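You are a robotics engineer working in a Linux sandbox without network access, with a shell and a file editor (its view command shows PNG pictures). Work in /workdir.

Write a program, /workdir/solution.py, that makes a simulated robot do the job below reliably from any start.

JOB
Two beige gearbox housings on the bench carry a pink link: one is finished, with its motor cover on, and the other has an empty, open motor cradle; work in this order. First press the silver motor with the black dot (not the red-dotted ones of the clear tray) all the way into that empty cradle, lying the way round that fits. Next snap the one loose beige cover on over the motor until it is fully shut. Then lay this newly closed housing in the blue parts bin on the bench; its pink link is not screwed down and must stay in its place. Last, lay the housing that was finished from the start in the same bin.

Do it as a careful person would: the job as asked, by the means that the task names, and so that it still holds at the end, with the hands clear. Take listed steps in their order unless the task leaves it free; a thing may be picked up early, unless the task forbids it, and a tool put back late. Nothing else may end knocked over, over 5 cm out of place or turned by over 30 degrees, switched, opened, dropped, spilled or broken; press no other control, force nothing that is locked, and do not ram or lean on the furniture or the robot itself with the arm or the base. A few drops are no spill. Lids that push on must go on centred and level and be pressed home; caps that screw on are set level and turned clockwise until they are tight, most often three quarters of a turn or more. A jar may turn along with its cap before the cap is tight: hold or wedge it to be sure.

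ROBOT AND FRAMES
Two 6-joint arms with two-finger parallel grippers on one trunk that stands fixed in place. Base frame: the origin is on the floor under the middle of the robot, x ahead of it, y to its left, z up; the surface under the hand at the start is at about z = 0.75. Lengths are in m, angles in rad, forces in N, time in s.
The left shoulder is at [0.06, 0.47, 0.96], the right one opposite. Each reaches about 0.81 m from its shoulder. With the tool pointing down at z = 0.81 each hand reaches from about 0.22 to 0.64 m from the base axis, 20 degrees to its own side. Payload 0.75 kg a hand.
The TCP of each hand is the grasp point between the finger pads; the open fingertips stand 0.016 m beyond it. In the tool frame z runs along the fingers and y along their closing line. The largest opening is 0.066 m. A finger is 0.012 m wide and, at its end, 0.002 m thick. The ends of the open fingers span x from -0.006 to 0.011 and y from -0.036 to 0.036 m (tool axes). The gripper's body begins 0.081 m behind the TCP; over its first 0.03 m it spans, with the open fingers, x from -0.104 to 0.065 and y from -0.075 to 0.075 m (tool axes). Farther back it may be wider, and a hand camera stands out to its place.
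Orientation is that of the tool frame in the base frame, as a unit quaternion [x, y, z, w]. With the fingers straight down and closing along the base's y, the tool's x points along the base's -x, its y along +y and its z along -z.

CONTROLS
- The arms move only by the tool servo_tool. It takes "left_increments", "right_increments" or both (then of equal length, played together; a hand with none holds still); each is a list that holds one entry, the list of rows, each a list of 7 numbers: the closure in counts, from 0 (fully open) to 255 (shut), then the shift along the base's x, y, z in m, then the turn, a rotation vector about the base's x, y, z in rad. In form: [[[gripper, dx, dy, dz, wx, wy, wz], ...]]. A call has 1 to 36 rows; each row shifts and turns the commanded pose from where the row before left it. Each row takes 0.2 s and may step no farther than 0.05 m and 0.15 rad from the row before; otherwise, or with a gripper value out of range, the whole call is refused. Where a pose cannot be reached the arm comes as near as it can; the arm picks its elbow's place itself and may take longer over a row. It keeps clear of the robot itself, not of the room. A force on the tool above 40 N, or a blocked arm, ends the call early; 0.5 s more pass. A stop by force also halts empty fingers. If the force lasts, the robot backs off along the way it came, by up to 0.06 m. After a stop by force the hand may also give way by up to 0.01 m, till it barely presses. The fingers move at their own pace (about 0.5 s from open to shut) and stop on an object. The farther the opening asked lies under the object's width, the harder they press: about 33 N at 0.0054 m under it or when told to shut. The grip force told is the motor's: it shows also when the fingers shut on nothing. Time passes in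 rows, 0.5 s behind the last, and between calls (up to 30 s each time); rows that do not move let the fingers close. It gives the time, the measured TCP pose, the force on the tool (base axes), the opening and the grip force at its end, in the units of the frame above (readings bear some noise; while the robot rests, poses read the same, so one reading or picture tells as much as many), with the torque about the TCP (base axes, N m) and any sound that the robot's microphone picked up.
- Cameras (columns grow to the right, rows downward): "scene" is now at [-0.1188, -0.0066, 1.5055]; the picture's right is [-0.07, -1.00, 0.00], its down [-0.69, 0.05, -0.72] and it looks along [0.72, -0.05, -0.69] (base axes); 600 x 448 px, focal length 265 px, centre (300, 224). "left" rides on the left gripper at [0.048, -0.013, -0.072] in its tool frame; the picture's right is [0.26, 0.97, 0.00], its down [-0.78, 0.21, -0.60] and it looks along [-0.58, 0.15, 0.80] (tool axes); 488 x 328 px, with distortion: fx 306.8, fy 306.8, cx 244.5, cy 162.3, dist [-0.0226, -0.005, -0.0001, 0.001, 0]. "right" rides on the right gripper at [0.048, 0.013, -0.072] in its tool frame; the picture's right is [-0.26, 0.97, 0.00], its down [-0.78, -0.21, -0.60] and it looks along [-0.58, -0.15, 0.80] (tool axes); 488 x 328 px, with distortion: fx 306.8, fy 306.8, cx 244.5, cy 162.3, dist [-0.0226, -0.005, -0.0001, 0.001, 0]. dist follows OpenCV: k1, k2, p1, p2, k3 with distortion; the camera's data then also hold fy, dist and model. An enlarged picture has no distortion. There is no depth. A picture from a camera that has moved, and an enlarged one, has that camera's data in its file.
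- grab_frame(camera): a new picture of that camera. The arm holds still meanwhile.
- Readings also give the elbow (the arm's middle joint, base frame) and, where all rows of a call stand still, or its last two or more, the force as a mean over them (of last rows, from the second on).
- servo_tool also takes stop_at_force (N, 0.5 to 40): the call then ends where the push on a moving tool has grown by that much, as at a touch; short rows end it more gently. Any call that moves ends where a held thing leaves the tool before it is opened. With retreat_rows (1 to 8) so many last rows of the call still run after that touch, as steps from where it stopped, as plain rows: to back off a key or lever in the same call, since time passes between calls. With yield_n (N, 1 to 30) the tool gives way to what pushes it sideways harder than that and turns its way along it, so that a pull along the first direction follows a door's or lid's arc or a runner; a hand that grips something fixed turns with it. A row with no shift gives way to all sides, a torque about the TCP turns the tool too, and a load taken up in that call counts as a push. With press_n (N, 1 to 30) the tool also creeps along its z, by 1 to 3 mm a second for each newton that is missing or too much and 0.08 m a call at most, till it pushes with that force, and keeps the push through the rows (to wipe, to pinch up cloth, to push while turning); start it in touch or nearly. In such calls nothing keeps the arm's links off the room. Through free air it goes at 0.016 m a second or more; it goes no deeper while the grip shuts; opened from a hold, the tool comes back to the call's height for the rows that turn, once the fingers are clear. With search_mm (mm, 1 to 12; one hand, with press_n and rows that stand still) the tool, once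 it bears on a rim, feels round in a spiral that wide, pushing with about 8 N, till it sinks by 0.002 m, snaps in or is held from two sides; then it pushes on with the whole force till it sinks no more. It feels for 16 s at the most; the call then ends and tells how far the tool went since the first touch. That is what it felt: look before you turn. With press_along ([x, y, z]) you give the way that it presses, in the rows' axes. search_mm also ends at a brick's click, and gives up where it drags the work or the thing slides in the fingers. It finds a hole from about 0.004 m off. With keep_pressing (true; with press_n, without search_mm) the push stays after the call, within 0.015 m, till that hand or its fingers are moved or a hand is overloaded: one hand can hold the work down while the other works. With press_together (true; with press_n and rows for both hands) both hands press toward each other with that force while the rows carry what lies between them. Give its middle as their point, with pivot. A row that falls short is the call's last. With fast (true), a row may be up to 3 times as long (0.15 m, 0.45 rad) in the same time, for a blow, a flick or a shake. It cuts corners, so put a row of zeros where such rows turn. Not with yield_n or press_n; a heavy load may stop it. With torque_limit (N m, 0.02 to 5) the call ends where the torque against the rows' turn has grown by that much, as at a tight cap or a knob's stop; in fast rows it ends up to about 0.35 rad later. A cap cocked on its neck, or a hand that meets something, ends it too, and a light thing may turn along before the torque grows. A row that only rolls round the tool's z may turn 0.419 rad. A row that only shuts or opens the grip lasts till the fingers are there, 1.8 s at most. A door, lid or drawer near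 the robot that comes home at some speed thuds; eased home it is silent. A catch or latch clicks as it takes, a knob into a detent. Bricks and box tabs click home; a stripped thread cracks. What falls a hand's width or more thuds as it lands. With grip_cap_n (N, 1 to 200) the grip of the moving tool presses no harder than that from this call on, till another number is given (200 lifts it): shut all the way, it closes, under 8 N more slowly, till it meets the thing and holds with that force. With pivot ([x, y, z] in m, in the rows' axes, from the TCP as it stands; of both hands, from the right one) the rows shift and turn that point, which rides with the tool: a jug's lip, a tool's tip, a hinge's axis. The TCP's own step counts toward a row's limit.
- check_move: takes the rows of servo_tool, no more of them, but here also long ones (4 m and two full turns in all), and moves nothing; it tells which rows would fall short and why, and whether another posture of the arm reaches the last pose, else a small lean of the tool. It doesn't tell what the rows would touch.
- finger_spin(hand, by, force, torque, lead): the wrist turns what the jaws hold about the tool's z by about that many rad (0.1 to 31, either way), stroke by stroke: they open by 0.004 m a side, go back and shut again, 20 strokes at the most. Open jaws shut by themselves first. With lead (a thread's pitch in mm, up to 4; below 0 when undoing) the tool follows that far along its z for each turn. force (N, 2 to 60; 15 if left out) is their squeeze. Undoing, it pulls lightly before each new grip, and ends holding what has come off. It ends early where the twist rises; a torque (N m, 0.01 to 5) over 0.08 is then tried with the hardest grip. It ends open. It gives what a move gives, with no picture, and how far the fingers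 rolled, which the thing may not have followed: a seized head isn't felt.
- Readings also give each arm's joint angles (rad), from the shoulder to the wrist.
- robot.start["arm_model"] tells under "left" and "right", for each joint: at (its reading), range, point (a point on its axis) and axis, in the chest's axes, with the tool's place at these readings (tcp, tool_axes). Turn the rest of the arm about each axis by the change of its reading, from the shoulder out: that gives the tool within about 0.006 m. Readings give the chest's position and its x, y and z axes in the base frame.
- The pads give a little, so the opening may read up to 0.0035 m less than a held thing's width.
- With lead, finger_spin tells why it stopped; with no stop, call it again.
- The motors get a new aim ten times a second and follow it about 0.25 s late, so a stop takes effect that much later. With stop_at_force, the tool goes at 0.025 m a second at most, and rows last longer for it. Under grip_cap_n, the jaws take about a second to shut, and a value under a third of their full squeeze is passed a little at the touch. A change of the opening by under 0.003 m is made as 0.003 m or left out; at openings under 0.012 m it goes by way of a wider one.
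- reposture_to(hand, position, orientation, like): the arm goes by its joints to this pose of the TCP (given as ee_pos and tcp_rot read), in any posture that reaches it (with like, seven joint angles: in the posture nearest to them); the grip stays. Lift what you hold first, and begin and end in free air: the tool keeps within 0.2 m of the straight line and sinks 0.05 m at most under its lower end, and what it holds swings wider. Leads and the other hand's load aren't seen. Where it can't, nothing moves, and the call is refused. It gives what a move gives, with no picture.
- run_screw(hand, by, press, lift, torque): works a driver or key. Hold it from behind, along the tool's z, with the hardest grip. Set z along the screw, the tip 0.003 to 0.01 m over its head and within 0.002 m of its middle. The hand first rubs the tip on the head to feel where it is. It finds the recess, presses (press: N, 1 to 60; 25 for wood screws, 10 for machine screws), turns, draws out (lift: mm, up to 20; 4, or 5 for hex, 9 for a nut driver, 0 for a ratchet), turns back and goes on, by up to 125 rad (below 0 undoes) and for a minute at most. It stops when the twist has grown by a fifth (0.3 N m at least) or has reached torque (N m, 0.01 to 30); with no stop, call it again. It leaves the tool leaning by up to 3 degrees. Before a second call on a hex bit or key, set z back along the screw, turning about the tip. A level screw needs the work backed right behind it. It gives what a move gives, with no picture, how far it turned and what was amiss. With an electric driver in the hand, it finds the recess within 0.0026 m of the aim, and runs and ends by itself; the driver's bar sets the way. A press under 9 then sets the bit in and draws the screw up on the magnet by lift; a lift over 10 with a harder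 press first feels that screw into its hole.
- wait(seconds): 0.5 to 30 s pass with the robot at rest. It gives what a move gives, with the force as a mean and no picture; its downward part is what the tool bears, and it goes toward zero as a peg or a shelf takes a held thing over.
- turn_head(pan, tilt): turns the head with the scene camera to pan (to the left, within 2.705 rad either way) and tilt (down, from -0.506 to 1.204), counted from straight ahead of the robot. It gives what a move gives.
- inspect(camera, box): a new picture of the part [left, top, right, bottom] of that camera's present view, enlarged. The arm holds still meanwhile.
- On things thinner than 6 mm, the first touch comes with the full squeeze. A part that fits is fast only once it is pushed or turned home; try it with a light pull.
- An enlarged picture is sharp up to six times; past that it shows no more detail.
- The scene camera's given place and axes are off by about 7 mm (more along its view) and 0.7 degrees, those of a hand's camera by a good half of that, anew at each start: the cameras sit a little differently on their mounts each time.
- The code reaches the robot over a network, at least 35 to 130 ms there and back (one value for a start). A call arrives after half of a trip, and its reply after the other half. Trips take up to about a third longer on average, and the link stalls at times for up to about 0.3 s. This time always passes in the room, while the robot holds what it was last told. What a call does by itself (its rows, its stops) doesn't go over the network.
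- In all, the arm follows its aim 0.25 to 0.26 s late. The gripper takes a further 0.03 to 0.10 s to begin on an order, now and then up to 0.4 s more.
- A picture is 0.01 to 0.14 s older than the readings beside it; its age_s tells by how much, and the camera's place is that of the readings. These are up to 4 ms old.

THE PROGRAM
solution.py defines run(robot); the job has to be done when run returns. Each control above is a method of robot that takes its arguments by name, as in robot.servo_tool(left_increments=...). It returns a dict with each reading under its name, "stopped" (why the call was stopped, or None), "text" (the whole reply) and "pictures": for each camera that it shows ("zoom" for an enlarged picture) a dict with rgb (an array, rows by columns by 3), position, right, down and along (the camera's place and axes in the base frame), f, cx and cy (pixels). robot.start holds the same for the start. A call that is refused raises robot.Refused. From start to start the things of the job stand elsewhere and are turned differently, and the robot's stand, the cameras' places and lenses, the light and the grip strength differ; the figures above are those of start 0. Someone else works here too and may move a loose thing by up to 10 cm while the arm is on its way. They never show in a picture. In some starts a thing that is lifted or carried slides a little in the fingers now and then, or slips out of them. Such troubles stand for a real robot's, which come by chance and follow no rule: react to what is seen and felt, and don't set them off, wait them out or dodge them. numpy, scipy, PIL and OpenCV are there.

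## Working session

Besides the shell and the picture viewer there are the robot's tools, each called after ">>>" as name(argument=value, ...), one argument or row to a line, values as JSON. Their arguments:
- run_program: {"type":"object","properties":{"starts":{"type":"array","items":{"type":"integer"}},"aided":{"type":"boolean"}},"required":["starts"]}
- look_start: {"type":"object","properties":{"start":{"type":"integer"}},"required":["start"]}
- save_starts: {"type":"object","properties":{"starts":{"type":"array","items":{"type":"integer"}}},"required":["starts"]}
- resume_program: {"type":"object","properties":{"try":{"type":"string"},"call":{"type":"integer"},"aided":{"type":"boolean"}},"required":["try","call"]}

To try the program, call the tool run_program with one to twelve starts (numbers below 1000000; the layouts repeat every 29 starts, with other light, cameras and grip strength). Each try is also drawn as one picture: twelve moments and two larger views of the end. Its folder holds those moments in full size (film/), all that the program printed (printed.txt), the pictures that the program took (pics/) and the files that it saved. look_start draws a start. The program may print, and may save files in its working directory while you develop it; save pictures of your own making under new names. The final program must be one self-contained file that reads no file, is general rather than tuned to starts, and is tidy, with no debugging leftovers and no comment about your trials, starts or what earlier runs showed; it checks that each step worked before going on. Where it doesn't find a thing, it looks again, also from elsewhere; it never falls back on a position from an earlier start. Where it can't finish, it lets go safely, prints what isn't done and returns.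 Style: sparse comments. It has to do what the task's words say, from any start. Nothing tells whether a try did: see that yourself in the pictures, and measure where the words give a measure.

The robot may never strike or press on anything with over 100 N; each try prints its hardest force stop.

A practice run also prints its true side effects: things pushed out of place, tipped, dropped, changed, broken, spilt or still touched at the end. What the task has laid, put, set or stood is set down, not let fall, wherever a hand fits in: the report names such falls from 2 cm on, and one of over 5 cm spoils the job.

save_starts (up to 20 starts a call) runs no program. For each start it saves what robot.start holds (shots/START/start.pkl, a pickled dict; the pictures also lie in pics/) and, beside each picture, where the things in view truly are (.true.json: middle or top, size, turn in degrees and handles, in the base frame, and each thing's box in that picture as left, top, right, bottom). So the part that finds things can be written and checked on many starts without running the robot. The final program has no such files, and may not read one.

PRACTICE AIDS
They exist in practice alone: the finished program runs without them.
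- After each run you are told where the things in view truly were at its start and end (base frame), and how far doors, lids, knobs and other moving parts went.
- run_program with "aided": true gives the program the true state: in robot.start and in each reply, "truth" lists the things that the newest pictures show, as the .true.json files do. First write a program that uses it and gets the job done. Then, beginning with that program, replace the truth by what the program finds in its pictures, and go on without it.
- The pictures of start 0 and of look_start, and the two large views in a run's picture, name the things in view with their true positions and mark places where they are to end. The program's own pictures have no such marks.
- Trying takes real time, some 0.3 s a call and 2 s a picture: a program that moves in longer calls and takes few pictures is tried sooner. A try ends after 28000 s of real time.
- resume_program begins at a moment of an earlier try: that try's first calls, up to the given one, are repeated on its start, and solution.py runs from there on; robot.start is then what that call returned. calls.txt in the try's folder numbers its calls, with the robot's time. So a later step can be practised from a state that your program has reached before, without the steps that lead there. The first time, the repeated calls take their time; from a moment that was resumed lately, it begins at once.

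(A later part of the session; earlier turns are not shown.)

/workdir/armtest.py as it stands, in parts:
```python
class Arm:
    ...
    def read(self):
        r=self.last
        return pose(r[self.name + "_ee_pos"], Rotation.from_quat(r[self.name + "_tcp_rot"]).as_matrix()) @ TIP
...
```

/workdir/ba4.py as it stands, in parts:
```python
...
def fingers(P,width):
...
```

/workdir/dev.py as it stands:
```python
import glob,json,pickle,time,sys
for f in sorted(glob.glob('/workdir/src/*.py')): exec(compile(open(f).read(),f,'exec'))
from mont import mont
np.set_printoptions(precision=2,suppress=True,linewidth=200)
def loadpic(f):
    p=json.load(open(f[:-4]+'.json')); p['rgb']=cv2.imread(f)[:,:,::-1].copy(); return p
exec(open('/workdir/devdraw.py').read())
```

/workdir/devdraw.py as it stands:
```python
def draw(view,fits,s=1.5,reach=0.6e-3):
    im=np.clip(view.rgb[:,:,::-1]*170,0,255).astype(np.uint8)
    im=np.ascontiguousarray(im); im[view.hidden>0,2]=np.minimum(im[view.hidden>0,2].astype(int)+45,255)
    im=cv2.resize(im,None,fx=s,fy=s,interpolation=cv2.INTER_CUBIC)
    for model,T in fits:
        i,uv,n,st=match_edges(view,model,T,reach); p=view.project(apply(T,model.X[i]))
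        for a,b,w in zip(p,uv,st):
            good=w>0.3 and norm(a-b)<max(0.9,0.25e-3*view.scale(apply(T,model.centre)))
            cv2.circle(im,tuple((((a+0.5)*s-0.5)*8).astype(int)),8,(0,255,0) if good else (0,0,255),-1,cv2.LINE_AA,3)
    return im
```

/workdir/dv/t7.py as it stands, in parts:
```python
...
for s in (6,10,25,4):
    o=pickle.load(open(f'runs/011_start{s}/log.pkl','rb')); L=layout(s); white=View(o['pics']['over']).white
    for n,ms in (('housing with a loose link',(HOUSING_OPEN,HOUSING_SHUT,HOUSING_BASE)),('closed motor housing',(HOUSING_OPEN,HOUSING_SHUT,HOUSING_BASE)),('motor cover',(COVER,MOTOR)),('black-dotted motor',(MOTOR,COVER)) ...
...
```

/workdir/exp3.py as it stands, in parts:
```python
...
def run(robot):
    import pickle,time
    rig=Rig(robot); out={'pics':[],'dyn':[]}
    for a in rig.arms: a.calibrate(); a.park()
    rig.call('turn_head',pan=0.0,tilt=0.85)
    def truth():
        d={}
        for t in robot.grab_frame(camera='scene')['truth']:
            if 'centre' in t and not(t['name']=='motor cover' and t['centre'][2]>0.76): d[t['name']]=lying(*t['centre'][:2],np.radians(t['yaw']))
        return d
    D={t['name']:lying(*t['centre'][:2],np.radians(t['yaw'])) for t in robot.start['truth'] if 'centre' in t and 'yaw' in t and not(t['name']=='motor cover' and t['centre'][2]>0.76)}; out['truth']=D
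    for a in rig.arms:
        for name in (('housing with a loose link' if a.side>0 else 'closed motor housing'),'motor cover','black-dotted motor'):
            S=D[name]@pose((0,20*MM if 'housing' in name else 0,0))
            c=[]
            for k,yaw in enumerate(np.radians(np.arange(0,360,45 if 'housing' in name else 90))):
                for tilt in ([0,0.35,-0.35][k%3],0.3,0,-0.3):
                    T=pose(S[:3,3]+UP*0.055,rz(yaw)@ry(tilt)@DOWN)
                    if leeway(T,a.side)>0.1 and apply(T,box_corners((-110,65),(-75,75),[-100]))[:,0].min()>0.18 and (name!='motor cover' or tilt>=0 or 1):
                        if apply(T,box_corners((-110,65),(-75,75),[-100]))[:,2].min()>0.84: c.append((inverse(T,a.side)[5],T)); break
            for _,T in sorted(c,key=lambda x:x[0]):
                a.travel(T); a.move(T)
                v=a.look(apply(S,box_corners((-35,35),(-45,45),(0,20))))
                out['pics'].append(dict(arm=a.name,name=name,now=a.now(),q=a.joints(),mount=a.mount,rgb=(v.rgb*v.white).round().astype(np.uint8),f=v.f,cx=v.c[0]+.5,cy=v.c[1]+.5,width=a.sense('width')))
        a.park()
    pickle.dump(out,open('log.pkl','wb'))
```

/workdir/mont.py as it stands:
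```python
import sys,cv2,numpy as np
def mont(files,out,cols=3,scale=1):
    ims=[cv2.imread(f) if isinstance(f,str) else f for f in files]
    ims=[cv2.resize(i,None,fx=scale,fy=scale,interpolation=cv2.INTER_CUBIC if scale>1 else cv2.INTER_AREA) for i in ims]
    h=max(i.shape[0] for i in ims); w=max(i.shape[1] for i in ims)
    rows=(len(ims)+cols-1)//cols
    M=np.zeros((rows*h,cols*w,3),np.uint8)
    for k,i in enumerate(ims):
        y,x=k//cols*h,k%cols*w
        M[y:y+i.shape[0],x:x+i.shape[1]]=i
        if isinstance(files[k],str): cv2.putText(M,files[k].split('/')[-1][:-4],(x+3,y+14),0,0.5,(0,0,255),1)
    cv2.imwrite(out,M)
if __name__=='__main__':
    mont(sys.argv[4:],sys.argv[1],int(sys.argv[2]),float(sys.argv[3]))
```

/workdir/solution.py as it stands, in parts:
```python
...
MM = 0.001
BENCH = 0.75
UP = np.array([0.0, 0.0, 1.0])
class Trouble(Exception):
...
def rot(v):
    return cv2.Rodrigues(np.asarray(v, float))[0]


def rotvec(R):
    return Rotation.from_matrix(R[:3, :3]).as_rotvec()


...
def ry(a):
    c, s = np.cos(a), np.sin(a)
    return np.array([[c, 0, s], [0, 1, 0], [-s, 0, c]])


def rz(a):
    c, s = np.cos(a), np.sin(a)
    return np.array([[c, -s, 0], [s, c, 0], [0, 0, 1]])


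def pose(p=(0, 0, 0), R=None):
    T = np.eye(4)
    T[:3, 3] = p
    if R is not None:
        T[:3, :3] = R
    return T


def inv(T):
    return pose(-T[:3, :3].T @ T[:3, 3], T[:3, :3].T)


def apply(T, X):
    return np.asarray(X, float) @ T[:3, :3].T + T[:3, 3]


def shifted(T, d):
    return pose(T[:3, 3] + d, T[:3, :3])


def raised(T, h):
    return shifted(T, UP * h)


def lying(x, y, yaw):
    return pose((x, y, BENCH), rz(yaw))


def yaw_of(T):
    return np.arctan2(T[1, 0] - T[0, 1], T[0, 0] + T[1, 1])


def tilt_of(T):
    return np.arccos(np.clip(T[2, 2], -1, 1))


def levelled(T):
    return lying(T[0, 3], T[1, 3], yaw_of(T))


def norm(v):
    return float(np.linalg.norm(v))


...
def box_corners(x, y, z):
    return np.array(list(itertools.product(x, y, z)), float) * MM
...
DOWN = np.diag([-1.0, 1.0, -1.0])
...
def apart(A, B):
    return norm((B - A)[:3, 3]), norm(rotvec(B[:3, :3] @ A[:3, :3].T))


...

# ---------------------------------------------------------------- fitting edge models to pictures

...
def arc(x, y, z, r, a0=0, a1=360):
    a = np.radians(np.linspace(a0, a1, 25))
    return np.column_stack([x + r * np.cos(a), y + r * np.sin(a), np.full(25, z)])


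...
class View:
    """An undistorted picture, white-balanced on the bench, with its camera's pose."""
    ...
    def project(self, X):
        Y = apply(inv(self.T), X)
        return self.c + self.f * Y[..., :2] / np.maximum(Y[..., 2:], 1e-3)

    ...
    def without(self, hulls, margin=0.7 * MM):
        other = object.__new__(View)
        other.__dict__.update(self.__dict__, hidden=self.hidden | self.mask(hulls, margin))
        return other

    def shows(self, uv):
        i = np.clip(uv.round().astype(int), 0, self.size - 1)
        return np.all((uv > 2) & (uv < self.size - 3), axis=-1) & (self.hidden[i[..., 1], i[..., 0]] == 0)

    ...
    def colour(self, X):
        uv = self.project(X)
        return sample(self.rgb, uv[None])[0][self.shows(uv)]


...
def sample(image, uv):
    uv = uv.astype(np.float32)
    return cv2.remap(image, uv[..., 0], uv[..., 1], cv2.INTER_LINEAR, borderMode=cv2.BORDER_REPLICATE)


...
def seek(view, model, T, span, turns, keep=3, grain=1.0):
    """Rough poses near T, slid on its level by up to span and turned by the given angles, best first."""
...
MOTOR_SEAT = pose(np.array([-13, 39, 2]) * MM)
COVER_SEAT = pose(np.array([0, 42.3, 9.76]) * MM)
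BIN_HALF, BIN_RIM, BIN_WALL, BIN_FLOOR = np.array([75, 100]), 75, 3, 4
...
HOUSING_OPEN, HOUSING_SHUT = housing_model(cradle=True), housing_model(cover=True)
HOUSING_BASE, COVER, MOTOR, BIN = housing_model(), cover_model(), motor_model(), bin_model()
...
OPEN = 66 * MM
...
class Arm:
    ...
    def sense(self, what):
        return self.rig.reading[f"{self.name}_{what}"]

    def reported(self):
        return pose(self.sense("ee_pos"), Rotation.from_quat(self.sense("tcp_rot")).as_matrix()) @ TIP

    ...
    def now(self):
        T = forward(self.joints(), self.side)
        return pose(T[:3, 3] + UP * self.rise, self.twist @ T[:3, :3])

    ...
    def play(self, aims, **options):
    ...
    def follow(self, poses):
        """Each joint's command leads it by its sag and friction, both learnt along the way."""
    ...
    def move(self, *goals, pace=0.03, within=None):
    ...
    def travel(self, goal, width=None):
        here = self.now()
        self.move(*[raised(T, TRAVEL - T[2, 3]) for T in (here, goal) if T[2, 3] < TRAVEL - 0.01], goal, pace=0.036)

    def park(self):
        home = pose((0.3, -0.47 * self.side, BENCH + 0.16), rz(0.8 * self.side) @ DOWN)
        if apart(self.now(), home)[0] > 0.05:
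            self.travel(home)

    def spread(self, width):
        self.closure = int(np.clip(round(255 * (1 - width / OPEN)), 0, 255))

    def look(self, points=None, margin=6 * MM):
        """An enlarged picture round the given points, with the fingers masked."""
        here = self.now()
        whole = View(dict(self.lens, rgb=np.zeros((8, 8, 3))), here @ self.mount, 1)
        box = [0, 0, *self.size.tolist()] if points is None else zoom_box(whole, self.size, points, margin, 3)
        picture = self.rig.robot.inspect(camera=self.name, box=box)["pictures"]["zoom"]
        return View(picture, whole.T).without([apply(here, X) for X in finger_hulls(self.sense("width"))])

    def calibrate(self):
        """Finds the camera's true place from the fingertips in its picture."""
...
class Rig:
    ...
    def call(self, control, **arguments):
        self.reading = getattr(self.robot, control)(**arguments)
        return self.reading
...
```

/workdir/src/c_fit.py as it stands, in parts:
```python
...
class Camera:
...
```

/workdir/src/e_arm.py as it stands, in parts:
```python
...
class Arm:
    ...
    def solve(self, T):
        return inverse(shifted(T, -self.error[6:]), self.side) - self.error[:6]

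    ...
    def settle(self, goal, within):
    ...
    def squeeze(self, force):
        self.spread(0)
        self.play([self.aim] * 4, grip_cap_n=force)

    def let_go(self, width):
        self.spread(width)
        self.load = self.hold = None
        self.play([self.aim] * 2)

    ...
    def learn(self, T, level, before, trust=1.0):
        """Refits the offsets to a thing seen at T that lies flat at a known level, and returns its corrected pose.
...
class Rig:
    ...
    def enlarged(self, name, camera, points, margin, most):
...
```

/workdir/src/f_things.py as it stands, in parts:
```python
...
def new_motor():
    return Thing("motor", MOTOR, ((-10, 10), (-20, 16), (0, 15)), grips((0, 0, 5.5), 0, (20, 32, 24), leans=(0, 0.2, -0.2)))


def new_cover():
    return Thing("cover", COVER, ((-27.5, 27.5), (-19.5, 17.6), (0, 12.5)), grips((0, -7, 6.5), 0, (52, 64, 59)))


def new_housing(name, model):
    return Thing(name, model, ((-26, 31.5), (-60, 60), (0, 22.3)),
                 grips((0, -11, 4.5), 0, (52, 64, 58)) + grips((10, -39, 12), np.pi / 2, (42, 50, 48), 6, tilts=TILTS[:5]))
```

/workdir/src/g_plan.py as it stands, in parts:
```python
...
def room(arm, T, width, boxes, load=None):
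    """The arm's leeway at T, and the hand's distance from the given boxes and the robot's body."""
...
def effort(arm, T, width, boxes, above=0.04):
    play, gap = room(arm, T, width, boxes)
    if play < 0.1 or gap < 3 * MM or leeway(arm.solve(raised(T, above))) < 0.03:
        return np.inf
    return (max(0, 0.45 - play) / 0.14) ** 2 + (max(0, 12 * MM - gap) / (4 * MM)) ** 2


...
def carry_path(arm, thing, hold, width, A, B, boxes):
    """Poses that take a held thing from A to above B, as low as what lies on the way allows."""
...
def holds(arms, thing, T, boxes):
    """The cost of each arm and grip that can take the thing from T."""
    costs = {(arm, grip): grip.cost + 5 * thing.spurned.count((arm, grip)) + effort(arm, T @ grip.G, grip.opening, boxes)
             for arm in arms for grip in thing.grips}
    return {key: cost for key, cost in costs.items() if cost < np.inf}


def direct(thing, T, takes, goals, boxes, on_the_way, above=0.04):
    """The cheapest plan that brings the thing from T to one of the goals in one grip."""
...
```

```bash
cd /workdir && cat > src/h_survey.py <<'EOF'


# ---------------------------------------------------------------- finding things on the bench

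CELL = 2 * MM
CELLS = np.dstack(np.meshgrid(np.arange(0.14, 0.8, CELL), np.arange(-0.5, 0.56, CELL), [BENCH + 0.008], indexing="ij"))
ALL_ROUND = np.radians(np.arange(0, 360, 8))
SLAB = box_corners((50, 153), (-700, 700), (870, 880))
LINK = np.array([[4, 11.5, 17], [11, 13.5, 17], [20, 17, 17], [29, 23, 17]]) * MM


def disc(radius):
    return cv2.getStructuringElement(cv2.MORPH_ELLIPSE, (2 * radius + 1,) * 2)


def tints(rgb):
    """Masks of the beige, pink and blue pixels."""
    hue, strength, value = cv2.split(cv2.cvtColor(np.ascontiguousarray(rgb, np.float32), cv2.COLOR_RGB2HSV))
    lit = value > 0.12
    return (lit & (hue > 22) & (hue < 48) & (strength > 0.24), lit & ((hue > 330) | (hue < 10)) & (strength > 0.3),
            lit & (hue > 205) & (hue < 245) & (strength > 0.5))


def search(view, model, T, span, turns, firm, keep=3):
    coarse = model.step > 3
    reaches = (8, 5, 3, 2, 1.5) if coarse else (4, 2.5, 1.5, 0.9, 0.6, 0.5)
    starts = [T] + seek(view, model, T, span, turns, keep, 3 if coarse else 1)
    return max((fit([view], model, S, reaches, firm) for S in starts), key=lambda f: f.score)


class Chart:
    """The bench from above, as one view shows it."""

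    def __init__(self, view):
        uv = view.project(CELLS)
        rgb = sample(view.rgb, uv)
        self.seen = view.shows(uv)
        self.beige, self.pink, self.blue = (m & self.seen for m in tints(rgb))
        grey = np.clip(100 * rgb.mean(2), 0, 255).astype(np.uint8)
        ground = np.maximum(cv2.medianBlur(grey, 31), 55).astype(np.float32)
        odd = (np.abs(grey / ground - 1) > 0.17) | (np.ptp(rgb, axis=2) > 0.2 * rgb.max(2))
        odd = cv2.morphologyEx((odd & self.seen).astype(np.uint8), cv2.MORPH_CLOSE, disc(2))
        self.odd = cv2.morphologyEx(odd, cv2.MORPH_OPEN, disc(2)) > 0

    def blobs(self, mask, least, most):
        """Middles and cells of the patches with an area between least and most, in square mm."""
        n, labels, stats, _ = cv2.connectedComponentsWithStats(mask.astype(np.uint8))
        return [(CELLS[labels == k].mean(0), labels == k) for k in range(1, n) if least < 4 * stats[k, 4] < most]

    def places(self, model):
        beige = cv2.morphologyEx((self.beige | self.pink).astype(np.uint8), cv2.MORPH_CLOSE, disc(1)) > 0
        if model is BIN:
            return [p for p, _ in self.blobs(self.blue, 12000, 90000)]
        if model is COVER:
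            return [p for p, cells in self.blobs(beige, 600, 4200) if self.beige[cells].mean() > 0.6]
        if model is MOTOR:
            rest = self.odd & (cv2.dilate((beige | self.blue).astype(np.uint8), disc(2)) == 0)
            return [p for p, _ in self.blobs(cv2.morphologyEx(rest.astype(np.uint8), cv2.MORPH_OPEN, disc(2)), 150, 1800)]
        edge = cv2.dilate((~self.seen).astype(np.uint8), disc(3)) > 0
        return [p for p, cells in self.blobs(beige, 1500, 20000)
                if self.beige[cells].mean() > 0.5 and (self.pink[cells].sum() > 5 or edge[cells].any() and p[0] < 0.3)]

    def patch(self, corners, margin):
        mask = np.zeros(self.odd.shape, np.uint8)
        outline = cv2.convexHull(((corners[:, :2] - CELLS[0, 0, :2]) / CELL)[:, ::-1].round().astype(np.int32))
        cv2.fillConvexPoly(mask, outline, 1)
        cv2.polylines(mask, [outline], True, 1, max(1, int(2 * margin / CELL)))
        return mask > 0

    def bare(self, corners, margin, besides):
        """Whether the bench is seen to be empty there, but for the given boxes."""
        taken = (self.odd | ~self.seen) & self.patch(corners, margin)
        for box in besides if taken.any() else ():
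            taken &= ~self.patch(box.corners, 0.02)
        return taken.sum() < 10


def reddish(view, X):
    colours = view.colour(X)
    return tints(colours[None])[1].mean() if len(colours) > len(X) / 3 else None


def marked_right(view, thing, T):
    """The motor's dot is not red, and a housing has its pink link."""
    if thing.model is MOTOR:
        return (reddish(view, apply(T, arc(0, 4.08, 15, 1.5) * MM)) or 0) < 0.5
    if thing.model in (HOUSING_OPEN, HOUSING_SHUT):
        share = reddish(view, apply(T, np.vstack([arc(4, 11.3, 17.5, 3.2), arc(18.5, 15, 17.5, 7)]) * MM))
        return share is None or share > 0.2
    return True


class Scout:
    def __init__(self, rig):
        self.rig, self.chart, self.camera, self.white = rig, None, None, None

    def aim(self, pan, tilt):
        self.rig.call("turn_head", pan=pan, tilt=tilt)
        view = View(self.rig.robot.grab_frame(camera="scene")["pictures"]["scene"])
        self.camera = Camera(view.T, view.f, view.c, view.size)

    def zoom(self, points, margin):
        view = View(self.rig.enlarged("scene", self.camera, points, margin, 6), white=self.white)
        self.white = view.white
        return view.without([SLAB])

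    def overview(self):
        self.chart = Chart(self.zoom(box_corners((190, 740), (-400, 480), [750]), 0))

    def identify(self, thing, chart, others, view=None):
        """Tries the chart's likely places for a thing, nearest to where it was first."""
        home = np.array([0.3, 0, BENCH]) if thing.T is None else thing.T[:3, 3]
        for place in sorted(chart.places(thing.model), key=lambda p: norm(p - home))[:5]:
            if any(norm((place - other.T[:3, 3])[:2]) < 0.02 for other in others):
                continue
            big = thing.model is BIN
            close = view or self.zoom(place[None], 0.17 if big else 0.08)
            start = lying(place[0] - 0.03 * big, place[1], 0)
            found = search(close, thing.model, start, 0.05 if big else 0.035, ALL_ROUND[:23 if big else None],
                           (20, 20, 3 if view else 0.3, 0.02, 0.02, 0.5), 4)
            rival = {HOUSING_OPEN: HOUSING_SHUT, HOUSING_SHUT: HOUSING_OPEN}.get(thing.model)
            if rival and fit([close], rival, found.T, (0.9, 0.6), (1, 1, 0.3, 0.01, 0.01, 0.01)).score > found.score:
                continue
            if found.score > (0.45 if big else 0.62) and marked_right(close, thing, found.T):
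                thing.put(levelled(found.T), charted=view is None)
                return True
        return False

    def survey(self, things):
        """Finds the things with the head's camera; for those it misses it looks from elsewhere."""
        missing, found = list(things), []

        def check(chart, view=None):
            for thing in list(missing):
                if self.identify(thing, chart, found, view):
                    missing.remove(thing)
                    found.append(thing)

        for arm in self.rig.arms:
            arm.park()
        if self.camera is None:
            self.aim(0.05, 0.7)
        self.overview()
        check(self.chart)
        for pan in (0.5, -0.4) if missing else ():
            if missing:
                self.aim(pan, 0.62)
                check(Chart(self.zoom(box_corners((190, 800), (-500, 560), [750]), 0)))
            if pan < 0:
                self.aim(0.05, 0.7)
        for arm in self.rig.arms:
            for x, y in itertools.product((0.27, 0.37), (0.3, 0.17, 0.04)):
                if missing:
                    arm.spread(OPEN)
                    arm.travel(pose((x, -y * arm.side, BENCH + 0.15), ry(-0.1) @ DOWN))
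                    view = arm.look()
                    check(Chart(view), view)
            arm.park()
        if missing:
            raise Trouble(f"the {missing[0].name} is not to be seen")
EOF
cat > src/i_job.py <<'EOF'


# ---------------------------------------------------------------- handling

SLIGHT_TURNS = np.radians(np.arange(-12, 13, 4))


class Hands:
    def __init__(self, robot):
        self.rig = Rig(robot)
        self.scout = Scout(self.rig)
        self.arms = []
        self.motor, self.cover, self.bin = new_motor(), new_cover(), Bin()
        self.fresh = new_housing("housing with the loose link", HOUSING_OPEN)
        self.finished = new_housing("finished housing", HOUSING_SHUT)
        self.loose = [self.bin, self.fresh, self.finished, self.cover, self.motor]
        self.stowed, self.keep_free = [], []

    def boxes(self, *besides):
        return [box for thing in self.loose + self.stowed if thing not in besides for box in thing.boxes()]

    def load_hull(self, arm):
        return [apply(arm.now() @ inv(arm.hold), box_corners(*arm.load.bounds))] if arm.load else []

    def sight(self, arm, thing, span=5 * MM, view=None):
        """Measures a thing that lies flat, and lets the arm learn from it."""
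        wide = span > 0.01
        view = view or arm.look(apply(thing.T, thing.model.hull), span)
        view = view.without(self.load_hull(arm))
        firm = (20, 20, 2, 0.02, 0.02, 0.5) if arm in self.arms else (20, 20, 20, 0.2, 0.2, 0.5)
        found = search(view, thing.model, thing.T, span, SLIGHT_TURNS if wide else [0], firm)
        if found.score < 0.6 and wide and thing is not self.bin:
            found = search(view, thing.model, thing.T, span, ALL_ROUND, firm)
        if found.score < 0.55 or found.count < 30 or not marked_right(view, thing, found.T):
            raise Trouble(f"the {thing.name} is not where it was")
        before = thing.seen.get(arm, thing.charted)
        if apart(found.T, thing.T)[0] > 0.01 and arm in self.arms:
            thing.put(found.T)
            before = None
        level = BENCH + BIN_FLOOR * MM * (thing in self.stowed)
        T = arm.learn(found.T, level, before, 0.3 if thing in (self.motor, self.bin) else 1)
        thing.seen[arm] = len(arm.sightings) - 1
        middle = pose(thing.model.centre)
        thing.T = pose((T @ middle)[:3, 3], rz(yaw_of(T))) @ inv(middle)
        return T

    def true_up(self, arm):
        """Looks at a housing from several sides, to learn the arm's offsets."""
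        def stands(thing):
            poses = [pose(thing.T[:3, 3] + UP * 0.01, rz(yaw) @ ry(tilt) @ DOWN) @ pose((0.012, 0, -0.06))
                     for yaw in np.radians(np.arange(0, 360, 30)) for tilt in (0, 0.4, -0.25)]
            return [T for T in poses if np.all(np.array(room(arm, T, OPEN, self.boxes())) > (0.2, 0.02))]

        thing = max((self.fresh, self.finished), key=lambda t: len(stands(t)))
        poses = stands(thing)
        if len(poses) < 4:
            return
        marks = np.array([arm.solve(T) for T in poses]) * [1, 1, 1, 1, 1, 0.15]
        chosen = [int(np.argmin(np.linalg.norm(marks - marks.mean(0), axis=1)))]
        while len(chosen) < 4:
            chosen.append(int(np.linalg.norm(marks[:, None] - marks[chosen], axis=2).min(1).argmax()))
        arm.spread(OPEN)
        for k in sorted(chosen, key=lambda k: -marks[k, 5]):
            arm.travel(poses[k])
            self.sight(arm, thing, 0.035)
        self.arms.append(arm)

    def use(self, arm):
        for other in self.rig.arms:
            if other is not arm:
                other.park()
        return arm

    def vantage(self, arm, H, width):
        for back in ((12, 0, -45), (0, 0, -45)):
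            T = H @ pose(np.array(back) * MM)
            if np.all(np.array(room(arm, T, width, self.boxes())) > (0.05, 6 * MM)):
                return T
        return raised(H, 0.04)

    def spots(self, thing):
        """Free places on the bench, nearest first."""
        others = self.boxes(thing) + self.keep_free
        spots = [lying(x, y, yaw) for x in (0.29, 0.33, 0.37) for y in np.arange(-0.2, 0.21, 0.05)
                 for yaw in np.radians(np.arange(0, 360, 30))]
        for S in sorted(spots, key=lambda S: apart(S, thing.T) @ np.array([1, 0.03])):
            skin = apply(S, thing.skin)
            if min(box.gap(skin) for box in others) > 0.025 and self.scout.chart.bare(skin, 0.02, thing.boxes()):
                yield S

    def detour(self, thing, takes, worth):
        """The best plan that brings a thing to a free spot; worth gives the cost of going on from there."""
        boxes, best, tried = self.boxes(thing), None, 0
        for S in self.spots(thing):
            plan = direct(thing, thing.T, takes, [S], boxes, boxes)
            if plan and (best is None or plan.cost < best.cost):
                plan.cost += worth(S) + 10 * apart(S, thing.T)[0]
                if plan.cost < (best.cost if best else np.inf):
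                    best = plan
            tried += best is not None
            if tried > 60 or best and best.cost < 2:
                break
        return best

    def route(self, thing, goals, onto=None):
        """A plan for the next leg: straight to a goal, or by way of a free spot for a better grip."""
        boxes, there = self.boxes(thing), self.boxes(thing, onto)
        above = 0.04 if onto else LIFTS[-1]
        takes = holds(self.arms, thing, thing.T, boxes)

        def onward(S, takes=None):
            takes = holds(self.arms, thing, S, boxes) if takes is None else takes
            return direct(thing, S, {k: c for k, c in takes.items() if not k[1].lean}, goals, there, boxes, above)

        plan = onward(thing.T, takes)
        if plan is None or plan.cost > 9:
            other = self.detour(thing, takes, lambda S: getattr(onward(S), "cost", np.inf))
            if other and (plan is None or other.cost + 5 < plan.cost):
                return other, False
        return plan, True

    def take(self, thing, planner):
        """Picks the thing up as the planner says, planning anew whenever it is seen to lie otherwise."""
        for _ in range(4):
            plan, last = planner()
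            if plan is None:
                raise Trouble(f"there is no way to move the {thing.name}")
            arm, grip, planned = self.use(plan.arm), plan.grip, thing.T
            arm.spread(grip.opening)
            arm.travel(self.vantage(arm, thing.T @ grip.G, grip.opening))
            self.sight(arm, thing, 0.03)
            shift, turn = apart(planned, thing.T)
            if shift < 0.008 and turn < 0.1 and effort(arm, thing.T @ grip.G, grip.opening, self.boxes(thing)) < np.inf:
                break
        else:
            raise Trouble(f"the {thing.name} does not stay in reach")
        thing.spurned.append((arm, grip))
        over = (thing.bounds[2][1] + 4) * MM - grip.G[2, 3]
        arm.move(raised(thing.T @ grip.G, over), within=1.5 * MM)
        self.sight(arm, thing)
        arm.settle(raised(thing.T @ grip.G, over), 1.2 * MM)
        arm.move(thing.T @ grip.G, pace=0.012, within=0.8 * MM)
        arm.squeeze(25)
        if not -4.5 * MM < arm.sense("width") - grip.width < 2 * MM:
            arm.let_go(grip.opening)
            raise Trouble(f"the fingers missed the {thing.name}")
        arm.load, arm.hold, arm.grip = thing, inv(thing.T) @ arm.now(), grip
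        thing.spurned.pop()
        return plan, last

    def feel(self, arm, view=None):
        """Measures how the held thing sits in the fingers."""
        thing, here = arm.load, arm.now()
        T = here @ inv(arm.hold)
        view = view or arm.look(apply(T, thing.model.hull))
        firm = (5, 5, 3, 0.1, 0.05, 0.05)
        found = fit([view], thing.model, T, firm=firm)
        if found.score < 0.7:
            across = T[:3, :3].T @ here[:3, 1]
            starts = [T @ pose(arm.hold[:3, 3] + d * np.cross(across, UP) - UP * h, rot(a * across)) @ pose(-arm.hold[:3, 3])
                      for d in (-0.004, 0, 0.004) for h in (0, 0.003) for a in (-0.3, -0.12, 0, 0.12, 0.3)]
            found = max([found] + [fit([view], thing.model, S, (4, 2.5, 1.5, 0.9, 0.6, 0.5), firm) for S in starts],
                        key=lambda f: f.score)
        if found.score < 0.45:
            raise Trouble(f"the {thing.name} does not sit right in the fingers")
        arm.hold = inv(found.T) @ here

    def carry(self, arm, goal):
        thing = arm.load
        path = carry_path(arm, thing, arm.hold, arm.grip.width, arm.now(), goal @ arm.hold, self.boxes(thing))
        if path is None:
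            raise Trouble(f"there is no clear way for the {thing.name}")
        arm.follow(path)
        arm.settle(path[-1], 3 * MM)

    def lay(self, arm, goal):
        thing, up = arm.load, arm.now()[2, 3]
        H = goal @ arm.hold
        arm.move(shifted(H, UP * (up - H[2, 3])), within=1.5 * MM)
        arm.move(raised(H, 8 * MM), pace=0.018, within=1.2 * MM)
        arm.move(raised(H, -1.5 * MM), pace=0.005, free=False)
        arm.let_go(arm.grip.release)
        thing.put(goal)
        arm.move(shifted(H, UP * (up - H[2, 3])), pace=0.02)

    def shift(self, thing, worth):
        """Moves a thing to the free spot that is worth most."""
        def planner():
            return self.detour(thing, holds(self.arms, thing, thing.T, self.boxes(thing)), worth), False

        self.leg(*self.take(thing, planner))

    def leg(self, plan, last):
        self.carry(plan.arm, plan.goal)
        if not last:
            self.feel(plan.arm)
            self.lay(plan.arm, plan.goal)

    def bring(self, thing, goals, onto=None):
        """Leaves the thing hanging in a hand above one of the goals."""
        for _ in range(4):
            plan, last = self.take(thing, lambda: self.route(thing, goals, onto))
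            self.leg(plan, last)
            if last:
                return plan.arm, plan.goal
        raise Trouble(f"the {thing.name} does not get to its place")
EOF
cat > src/j_steps.py <<'EOF'


# ---------------------------------------------------------------- the job

class Job(Hands):
    def prepare(self):
        for arm in self.rig.arms:
            if arm.mount is None:
                arm.calibrate()
        if self.scout.chart is None:
            self.scout.survey(self.loose)
        for arm in self.rig.arms:
            if arm not in self.arms:
                self.true_up(self.use(arm))

    def awkwardness(self, T):
        """How hard it is to fit the motor and the cover to the housing at T."""
        boxes = self.boxes(self.fresh, self.motor, self.cover)
        return max(min([cost for (_, grip), cost in holds(self.arms, part, T @ seat, boxes).items() if not grip.lean],
                       default=np.inf) for part, seat in ((self.motor, MOTOR_SEAT), (self.cover, COVER_SEAT)))

    def set_on(self, arm, seat, heights):
        """Lowers the held part over its seat in steps, lining it up by sight at each."""
        part, housing = arm.load, self.fresh
        span = 0.025
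        for height in heights:
            for _ in range(5):
                view = arm.look(apply(arm.now() @ inv(arm.hold), part.model.hull), 22 * MM)
                self.feel(arm, view)
                goal = self.sight(arm, housing, span, view) @ seat @ arm.hold
                span = 3 * MM
                off = (inv(goal @ inv(arm.hold)) @ arm.now() @ inv(arm.hold))
                print("   off", (off[:3, 3] / MM).round(2), np.degrees(rotvec(off)).round(1))
                goal = raised(goal, height)
                if norm(off[:2, 3]) < (0.45 * MM if height < 0.015 else 1.5 * MM) and abs(off[2, 3] - height) < 1.2 * MM:
                    break
                arm.move(goal, pace=0.01, within=0.4 * MM)

    def press(self, arm, H, width, force):
        arm.spread(width)
        arm.move(raised(H, 0.012), within=1 * MM)
        arm.move(raised(H, 2 * MM), pace=0.008, within=0.6 * MM)
        arm.play([arm.aim] * 20, press_n=force)
        print(self.rig.reading["text"])
        arm.play([arm.aim] * 3)
        print(self.rig.reading["text"])
        arm.aim = arm.reported()
        arm.move(raised(H, 0.02), free=False)

    def check(self, arm, part, seat):
        view = arm.look(apply(part.T, part.model.hull), 22 * MM)
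        found = search(view, part.model, part.T, 4 * MM, [0], (10, 10, 10, 0.2, 0.2, 0.2))
        base = fit([view.without([apply(found.T, part.model.hull)])], self.fresh.model, self.fresh.T, firm=(10, 10, 2, 0.02, 0.02, 0.2))
        off = inv(base.T @ seat) @ found.T
        print("   rests", round(found.score, 2), round(base.score, 2), (off[:3, 3] / MM).round(2), np.degrees(rotvec(off)).round(1))
        part.T, self.fresh.T = found.T, base.T
        return off

    def mount(self, part, seat, heights, top, width):
        if self.awkwardness(self.fresh.T) > 3:
            self.shift(self.fresh, self.awkwardness)
        arm, _ = self.bring(part, [self.fresh.T @ seat], self.fresh)
        self.set_on(arm, seat, heights)
        T = arm.now() @ inv(arm.hold)
        arm.let_go(arm.grip.release)
        part.put(T)
        H = arm.now()
        arm.move(raised(H, 0.02), pace=0.01)
        arm.spread(0.06)
        arm.move(raised(H, 0.025) @ pose((0.008, 0, 0)))
        for force in (15, 25):
            self.check(arm, part, seat)
            self.press(arm, part.T @ pose((0, 0, top)) @ pose(R=arm.grip.G[:3, :3]), width, force)
            arm.spread(0.06)
            arm.move(raised(H, 0.025) @ pose((0.008, 0, 0)))
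        self.check(arm, part, seat)
        self.loose.remove(part)

    def seat_motor(self):
        self.mount(self.motor, MOTOR_SEAT, np.array([11, 6.8]) * MM, 15 * MM, 6 * MM)

    def snap_cover(self):
        self.mount(self.cover, COVER_SEAT, np.array([12, 4]) * MM, 12.5 * MM, 26 * MM)


def run(robot):
    job = Job(robot)
    job.prepare()
    job.seat_motor()
    job.snap_cover()
EOF
cat > dbg.py <<'EOF'


# dev hooks
import pickle as _pk, time as _tm, traceback as _tb
np.set_printoptions(precision=2,suppress=True,linewidth=200)
_LOG={'views':[],'calls':[]}; _t0=_tm.time(); _lines=open('log.txt','w'); _rig=[None]
def say(*a):
    print('%6.1f'%(_rig[0].reading['time'] if _rig[0] else 0),*a,file=_lines,flush=True)
_print=print
def print(*a,**k):
    if k: return _print(*a,**k)
    say(*a)
def _ps(T): return '(%.1f %.1f %.1f | %.1f t%.1f)'%(*(T[:3,3]*1e3),np.degrees(yaw_of(T)),np.degrees(min(tilt_of(T),np.pi-tilt_of(T))))
_MN={id(v):k for k,v in list(globals().items()) if isinstance(v,Model)}
_vi=View.__init__
def _vinit(self,*a,**k):
    _vi(self,*a,**k); self.rec={'rgb':a[0]['rgb'],'f':self.f,'cx':self.c[0]+.5,'cy':self.c[1]+.5,'T':self.T,'white':self.white,'fits':{},'n':len(_LOG['views']),'t':_rig[0].reading['time']}; _LOG['views'].append(self.rec)
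View.__init__=_vinit
_fit=fit
def fit(views,model,T,*a,**k):
    F=_fit(views,model,T,*a,**k); n=_MN.get(id(model),'tips'); r=views[0].rec['fits']
    if n not in r or F.score>r[n][1]: r[n]=(F.T,F.score,F.count,np.packbits(views[0].hidden>0))
    return F
_call=Rig.call
def _c(self,control,**k):
    _rig[0]=self; r=_call(self,control,**k)
    _LOG['calls'].append((control,{a:b for a,b in k.items()},{a:b for a,b in r.items() if a not in('pictures','truth')},[a.aim for a in self.arms]))
    if r.get('stopped') or 'sound' in r.get('text','') or 'heard' in r.get('text',''): say('!!',r.get('stopped'),[l for l in r['text'].split('\n') if 'sound' in l or 'heard' in l])
    return r
Rig.call=_c
_ri=Rig.__init__
def _r(self,robot): self.reading=robot.start; _rig[0]=self; _ri(self,robot)
Rig.__init__=_r
def _wrap(cls,name,show):
    f=getattr(cls,name)
    def g(self,*a,**k):
        t=_tm.process_time()
        try: r=f(self,*a,**k)
        except Trouble as e: say(name,'TROUBLE',e,_last()); raise
        s=show(self,r,*a,**k)
        if s is not None: say(name,s,'cpu %.1f'%(_tm.process_time()-t) if _tm.process_time()-t>2 else '')
        return r
    setattr(cls,name,g)
def _last():
    v=_LOG['views'][-1]; return 'v%d '%v['n']+' '.join('%s %.2f/%d'%(k,x[1],x[2]) for k,x in v['fits'].items())
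def _pl(p): return 'none' if p is None else '%s cost %.1f tilt %.0f lean %.1f w%.0f -> %s'%(p.arm.name,p.cost,np.degrees(np.arcsin(p.grip.G[2,0])),p.grip.lean,p.grip.width*1e3,_ps(p.goal))
_wrap(Scout,'identify',lambda s,r,t,*a:f'{t.name} {r} {_ps(t.T) if r else ""} {_last()}')
_wrap(Hands,'sight',lambda s,r,arm,t,*a,**k:f'{arm.name} {t.name[:8]} {_ps(r)} {_last()}')
_wrap(Hands,'true_up',lambda s,r,arm:f'{arm.name} {np.degrees(arm.error[:6])} {arm.error[6:]*1e3}')
_wrap(Hands,'route',lambda s,r,t,*a:f'{t.name[:8]} {_pl(r[0])} last={r[1]}')
_wrap(Hands,'detour',lambda s,r,t,*a:f'{t.name[:8]} {_pl(r)}')
_wrap(Hands,'take',lambda s,r,t,*a:f'{t.name[:8]} width {r[0].arm.sense("width")} hold {_ps(r[0].arm.hold)}')
_wrap(Hands,'feel',lambda s,r,arm,*a:f'{(arm.hold-arm.grip.G)[:3,3]*1e3} {np.degrees(rotvec(arm.hold@inv(arm.grip.G)))} {_last()}')
_run=run
def run(robot):
    try: _run(robot)
    except Exception: say(_tb.format_exc()); _print('EXC',_tb.format_exc().strip().split('\n')[-1])
    finally: _pk.dump(_LOG,open('log.pkl','wb'))
EOF
cat > mk.sh <<'EOF'
#!/bin/bash
cd /workdir; cat src/*.py "$@" > solution.py; python3 -m py_compile solution.py && wc -l solution.py
EOF
chmod +x mk.sh; ./mk.sh dbg.py; rm -f t?.py
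cat > show.py <<'EOF'
import sys; sys.path.insert(0,'/workdir')
from dev import *
import glob as G
run=sorted(G.glob('/workdir/runs/*_start'+sys.argv[1]))[-1] if '_' not in sys.argv[1] else '/workdir/runs/'+sys.argv[1]
L=pickle.load(open(run+'/log.pkl','rb')); ims=[]; raw='raw' in sys.argv; a=[x for x in sys.argv[2:] if x!='raw']; s=float(a[0])
for k in a[1:]:
  for n in (range(int(k.split('-')[0]),int(k.split('-')[1])+1) if '-' in k else [int(k)]):
    r=L['views'][n]; v=View(r,r['T'],r['white']); fits=[]
    for name,(T,sc,c,h) in r['fits'].items():
        if name in globals() and not raw: fits.append((globals()[name],T)); v.hidden=np.unpackbits(h)[:v.hidden.size].reshape(v.hidden.shape) if len(fits)==1 else v.hidden&np.unpackbits(h)[:v.hidden.size].reshape(v.hidden.shape)
    im=draw(v,fits,s); cv2.putText(im,str(n),(4,18),0,0.6,(0,255,255),2); ims.append(im)
mont(ims,'/workdir/v/a.png',min(len(ims),max(1,int(1600/ims[0].shape[1]))),1)
EOF
python3 - <<'EOF'
import sys; sys.path.insert(0,'/workdir')
from dev import *
print(CELLS.shape)
for s in (6,10,25,4):
    o=pickle.load(open(f'runs/011_start{s}/log.pkl','rb')); c=Chart(View(o['pics']['over']).without([SLAB]))
    print(s,[[tuple((p[:2]*1e3).round()) for p in c.places(m)] for m in (BIN,HOUSING_OPEN,COVER,MOTOR)])
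    cv2.imwrite(f'v/c{s}.png',(np.dstack([c.blue*255+c.odd*0,c.beige*200+c.odd*55,c.pink*200+~c.seen*55])[::-1,::-1]).astype(np.uint8))
mont([f'v/c{s}.png' for s in (6,10,25,4)],'v/a.png',2,1.3)
EOF
```

```text
1380 solution.py
(330, 530, 3)
6 [[(np.float64(575.0), np.float64(20.0))], [(np.float64(276.0), np.float64(-256.0)), (np.float64(338.0), np.float64(238.0))], [(np.float64(364.0), np.float64(52.0)), (np.float64(704.0), np.float64(-334.0))], [(np.float64(221.0), np.float64(-67.0)), (np.float64(264.0), np.float64(214.0)), (np.float64(263.0), np.float64(251.0)), (np.float64(443.0), np.float64(-178.0)), (np.float64(439.0), np.float64(476.0)), (np.float64(443.0), np.float64(-246.0)), (np.float64(450.0), np.float64(-31.0)), (np.float64(454.0), np.float64(102.0)), (np.float64(504.0), np.float64(232.0)), (np.float64(540.0), np.float64(83.0)), (np.float64(551.0), np.float64(-261.0)), (np.float64(554.0), np.float64(-213.0)), (np.float64(594.0), np.float64(266.0)), (np.float64(656.0), np.float64(519.0)), (np.float64(654.0), np.float64(144.0)), (np.float64(666.0), np.float64(-101.0)), (np.float64(692.0), np.float64(540.0)), (np.float64(694.0), np.float64(-340.0)), (np.float64(753.0), np.float64(187.0)), (np.float64(744.0), np.float64(-383.0)), (np.float64(745.0), np.float64(-443.0)), (np.float64(778.0), np.float64(-490.0)), (np.float64(783.0), np.float64(-366.0)), (np.float64(780.0), np.float64(371.0)), (np.float64(787.0), np.float64(-444.0))]]
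10 [[(np.float64(572.0), np.float64(-17.0))], [(np.float64(248.0), np.float64(-125.0)), (np.float64(328.0), np.float64(312.0))], [(np.float64(382.0), np.float64(95.0))], [(np.float64(293.0), np.float64(-32.0)), (np.float64(423.0), np.float64(44.0)), (np.float64(459.0), np.float64(-200.0)), (np.float64(492.0), np.float64(-110.0)), (np.float64(530.0), np.float64(-233.0)), (np.float64(563.0), np.float64(-6.0)), (np.float64(566.0), np.float64(-215.0)), (np.float64(569.0), np.float64(-170.0)), (np.float64(581.0), np.float64(-108.0)), (np.float64(639.0), np.float64(-108.0)), (np.float64(660.0), np.float64(-195.0)), (np.float64(675.0), np.float64(82.0)), (np.float64(691.0), np.float64(550.0)), (np.float64(680.0), np.float64(186.0)), (np.float64(713.0), np.float64(-486.0)), (np.float64(709.0), np.float64(-294.0)), (np.float64(729.0), np.float64(-43.0)), (np.float64(765.0), np.float64(226.0)), (np.float64(789.0), np.float64(-326.0))]]
25 [[(np.float64(669.0), np.float64(-106.0))], [(np.float64(355.0), np.float64(-115.0)), (np.float64(413.0), np.float64(79.0))], [(np.float64(487.0), np.float64(12.0)), (np.float64(789.0), np.float64(-373.0))], [(np.float64(366.0), np.float64(48.0)), (np.float64(381.0), np.float64(125.0)), (np.float64(471.0), np.float64(-57.0)), (np.float64(562.0), np.float64(-285.0)), (np.float64(566.0), np.float64(-189.0)), (np.float64(629.0), np.float64(193.0)), (np.float64(668.0), np.float64(-89.0)), (np.float64(674.0), np.float64(-304.0)), (np.float64(676.0), np.float64(-256.0)), (np.float64(722.0), np.float64(555.0)), (np.float64(776.0), np.float64(545.0)), (np.float64(778.0), np.float64(-13.0)), (np.float64(775.0), np.float64(496.0)), (np.float64(791.0), np.float64(-240.0)), (np.float64(788.0), np.float64(16.0)), (np.float64(787.0), np.float64(108.0))]]
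4 [[(np.float64(621.0), np.float64(26.0))], [(np.float64(371.0), np.float64(-99.0)), (np.float64(400.0), np.float64(283.0))], [(np.float64(426.0), np.float64(94.0)), (np.float64(756.0), np.float64(-294.0))], [(np.float64(213.0), np.float64(-240.0)), (np.float64(212.0), np.float64(-185.0)), (np.float64(212.0), np.float64(-157.0)), (np.float64(356.0), np.float64(81.0)), (np.float64(499.0), np.float64(-202.0)), (np.float64(503.0), np.float64(-126.0)), (np.float64(571.0), np.float64(-235.0)), (np.float64(563.0), np.float64(272.0)), (np.float64(581.0), np.float64(-103.0)), (np.float64(572.0), np.float64(98.0)), (np.float64(592.0), np.float64(-0.0)), (np.float64(609.0), np.float64(-221.0)), (np.float64(610.0), np.float64(-173.0)), (np.float64(676.0), np.float64(-86.0)), (np.float64(698.0), np.float64(-157.0)), (np.float64(733.0), np.float64(548.0)), (np.float64(719.0), np.float64(158.0)), (np.float64(743.0), np.float64(-77.0)), (np.float64(749.0), np.float64(-485.0)), (np.float64(770.0), np.float64(-42.0)), (np.float64(787.0), np.float64(223.0)), (np.float64(795.0), np.float64(-419.0)), (np.float64(795.0), np.float64(-347.0))]]
```

View /workdir/v/a.png

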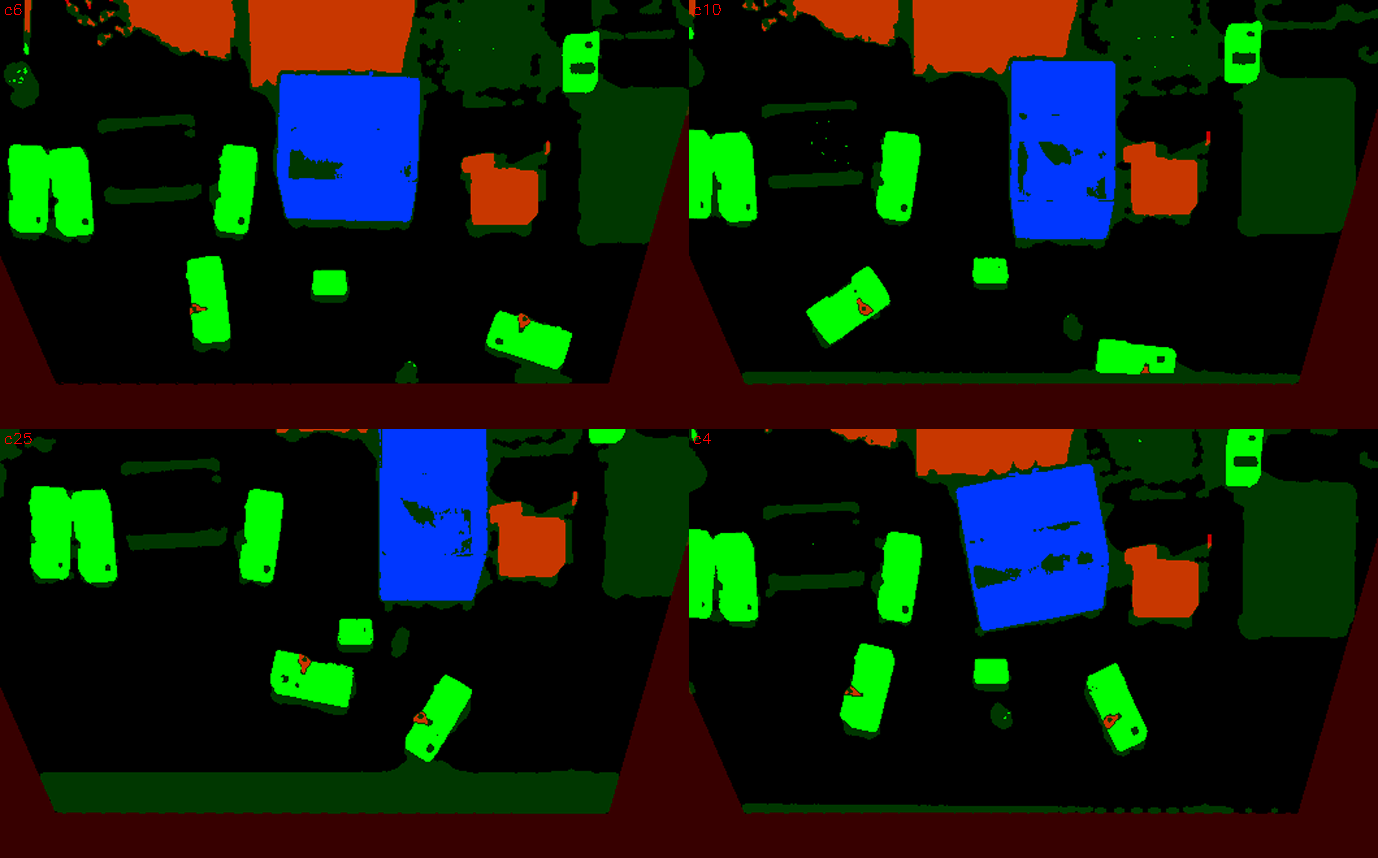

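```bash
cd /workdir && python3 - <<'EOF'
s=open('src/h_survey.py').read()
a=s.index("            rest = self.odd & (cv2.dilate"); b=s.index("        edge = cv2.dilate")
s=s[:a]+'''            taken = cv2.dilate((beige | self.pink | self.blue | ~self.seen).astype(np.uint8), disc(2)) > 0
            grey = np.where(taken, 0, self.grey)
            spots = cv2.morphologyEx(cv2.medianBlur(grey, 3), cv2.MORPH_BLACKHAT, disc(11)) * ~taken
            spots = cv2.GaussianBlur(np.maximum(spots.astype(np.float32) - 12, 0), (0, 0), 3.5)
            return list(CELLS[(spots == cv2.dilate(spots, disc(9))) & (spots > 3.5) & (CELLS[..., 0] < 0.62)])
'''+s[b:]
s=s.replace("        grey = np.clip(100 * rgb.mean(2), 0, 255).astype(np.uint8)\n        ground = np.maximum(cv2.medianBlur(grey, 31), 55).astype(np.float32)\n        odd = (np.abs(grey / ground - 1) > 0.17) | (np.ptp(rgb, axis=2) > 0.2 * rgb.max(2))",
"        self.grey = np.clip(100 * rgb.mean(2), 0, 255).astype(np.uint8)\n        ground = np.maximum(cv2.medianBlur(self.grey, 31), 55).astype(np.float32)\n        odd = (np.abs(self.grey / ground - 1) > 0.25) | (np.ptp(rgb, axis=2) > 0.2 * rgb.max(2))")
s=s.replace("(strength > 0.5))","(strength > 0.42))")
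open('src/h_survey.py','w').write(s)
EOF
python3 - <<'EOF'
import sys; sys.path.insert(0,'/workdir')
from dev import *
for s in (6,10,25,4):
    o=pickle.load(open(f'runs/011_start{s}/log.pkl','rb')); c=Chart(View(o['pics']['over']).without([SLAB]))
    print(s,[(p[:2]*1e3).round().astype(int).tolist() for p in c.places(MOTOR)])
EOF
./mk.sh dbg.py
```

```text
6 [[226, -76], [448, -420], [498, 370], [500, 328], [554, -270], [608, 390], [616, 272]]
10 [[286, -32], [462, -380], [522, 382], [568, -226]]
25 [[262, -232], [262, 118], [262, 440], [264, -370], [264, -276], [264, -128], [264, -62], [264, -2], [264, 82], [264, 160], [264, 314], [264, 476], [460, -54], [570, -456]]
4 [[348, 78], [406, 558], [502, -384], [564, 384], [610, -230]]
1383 solution.py
```

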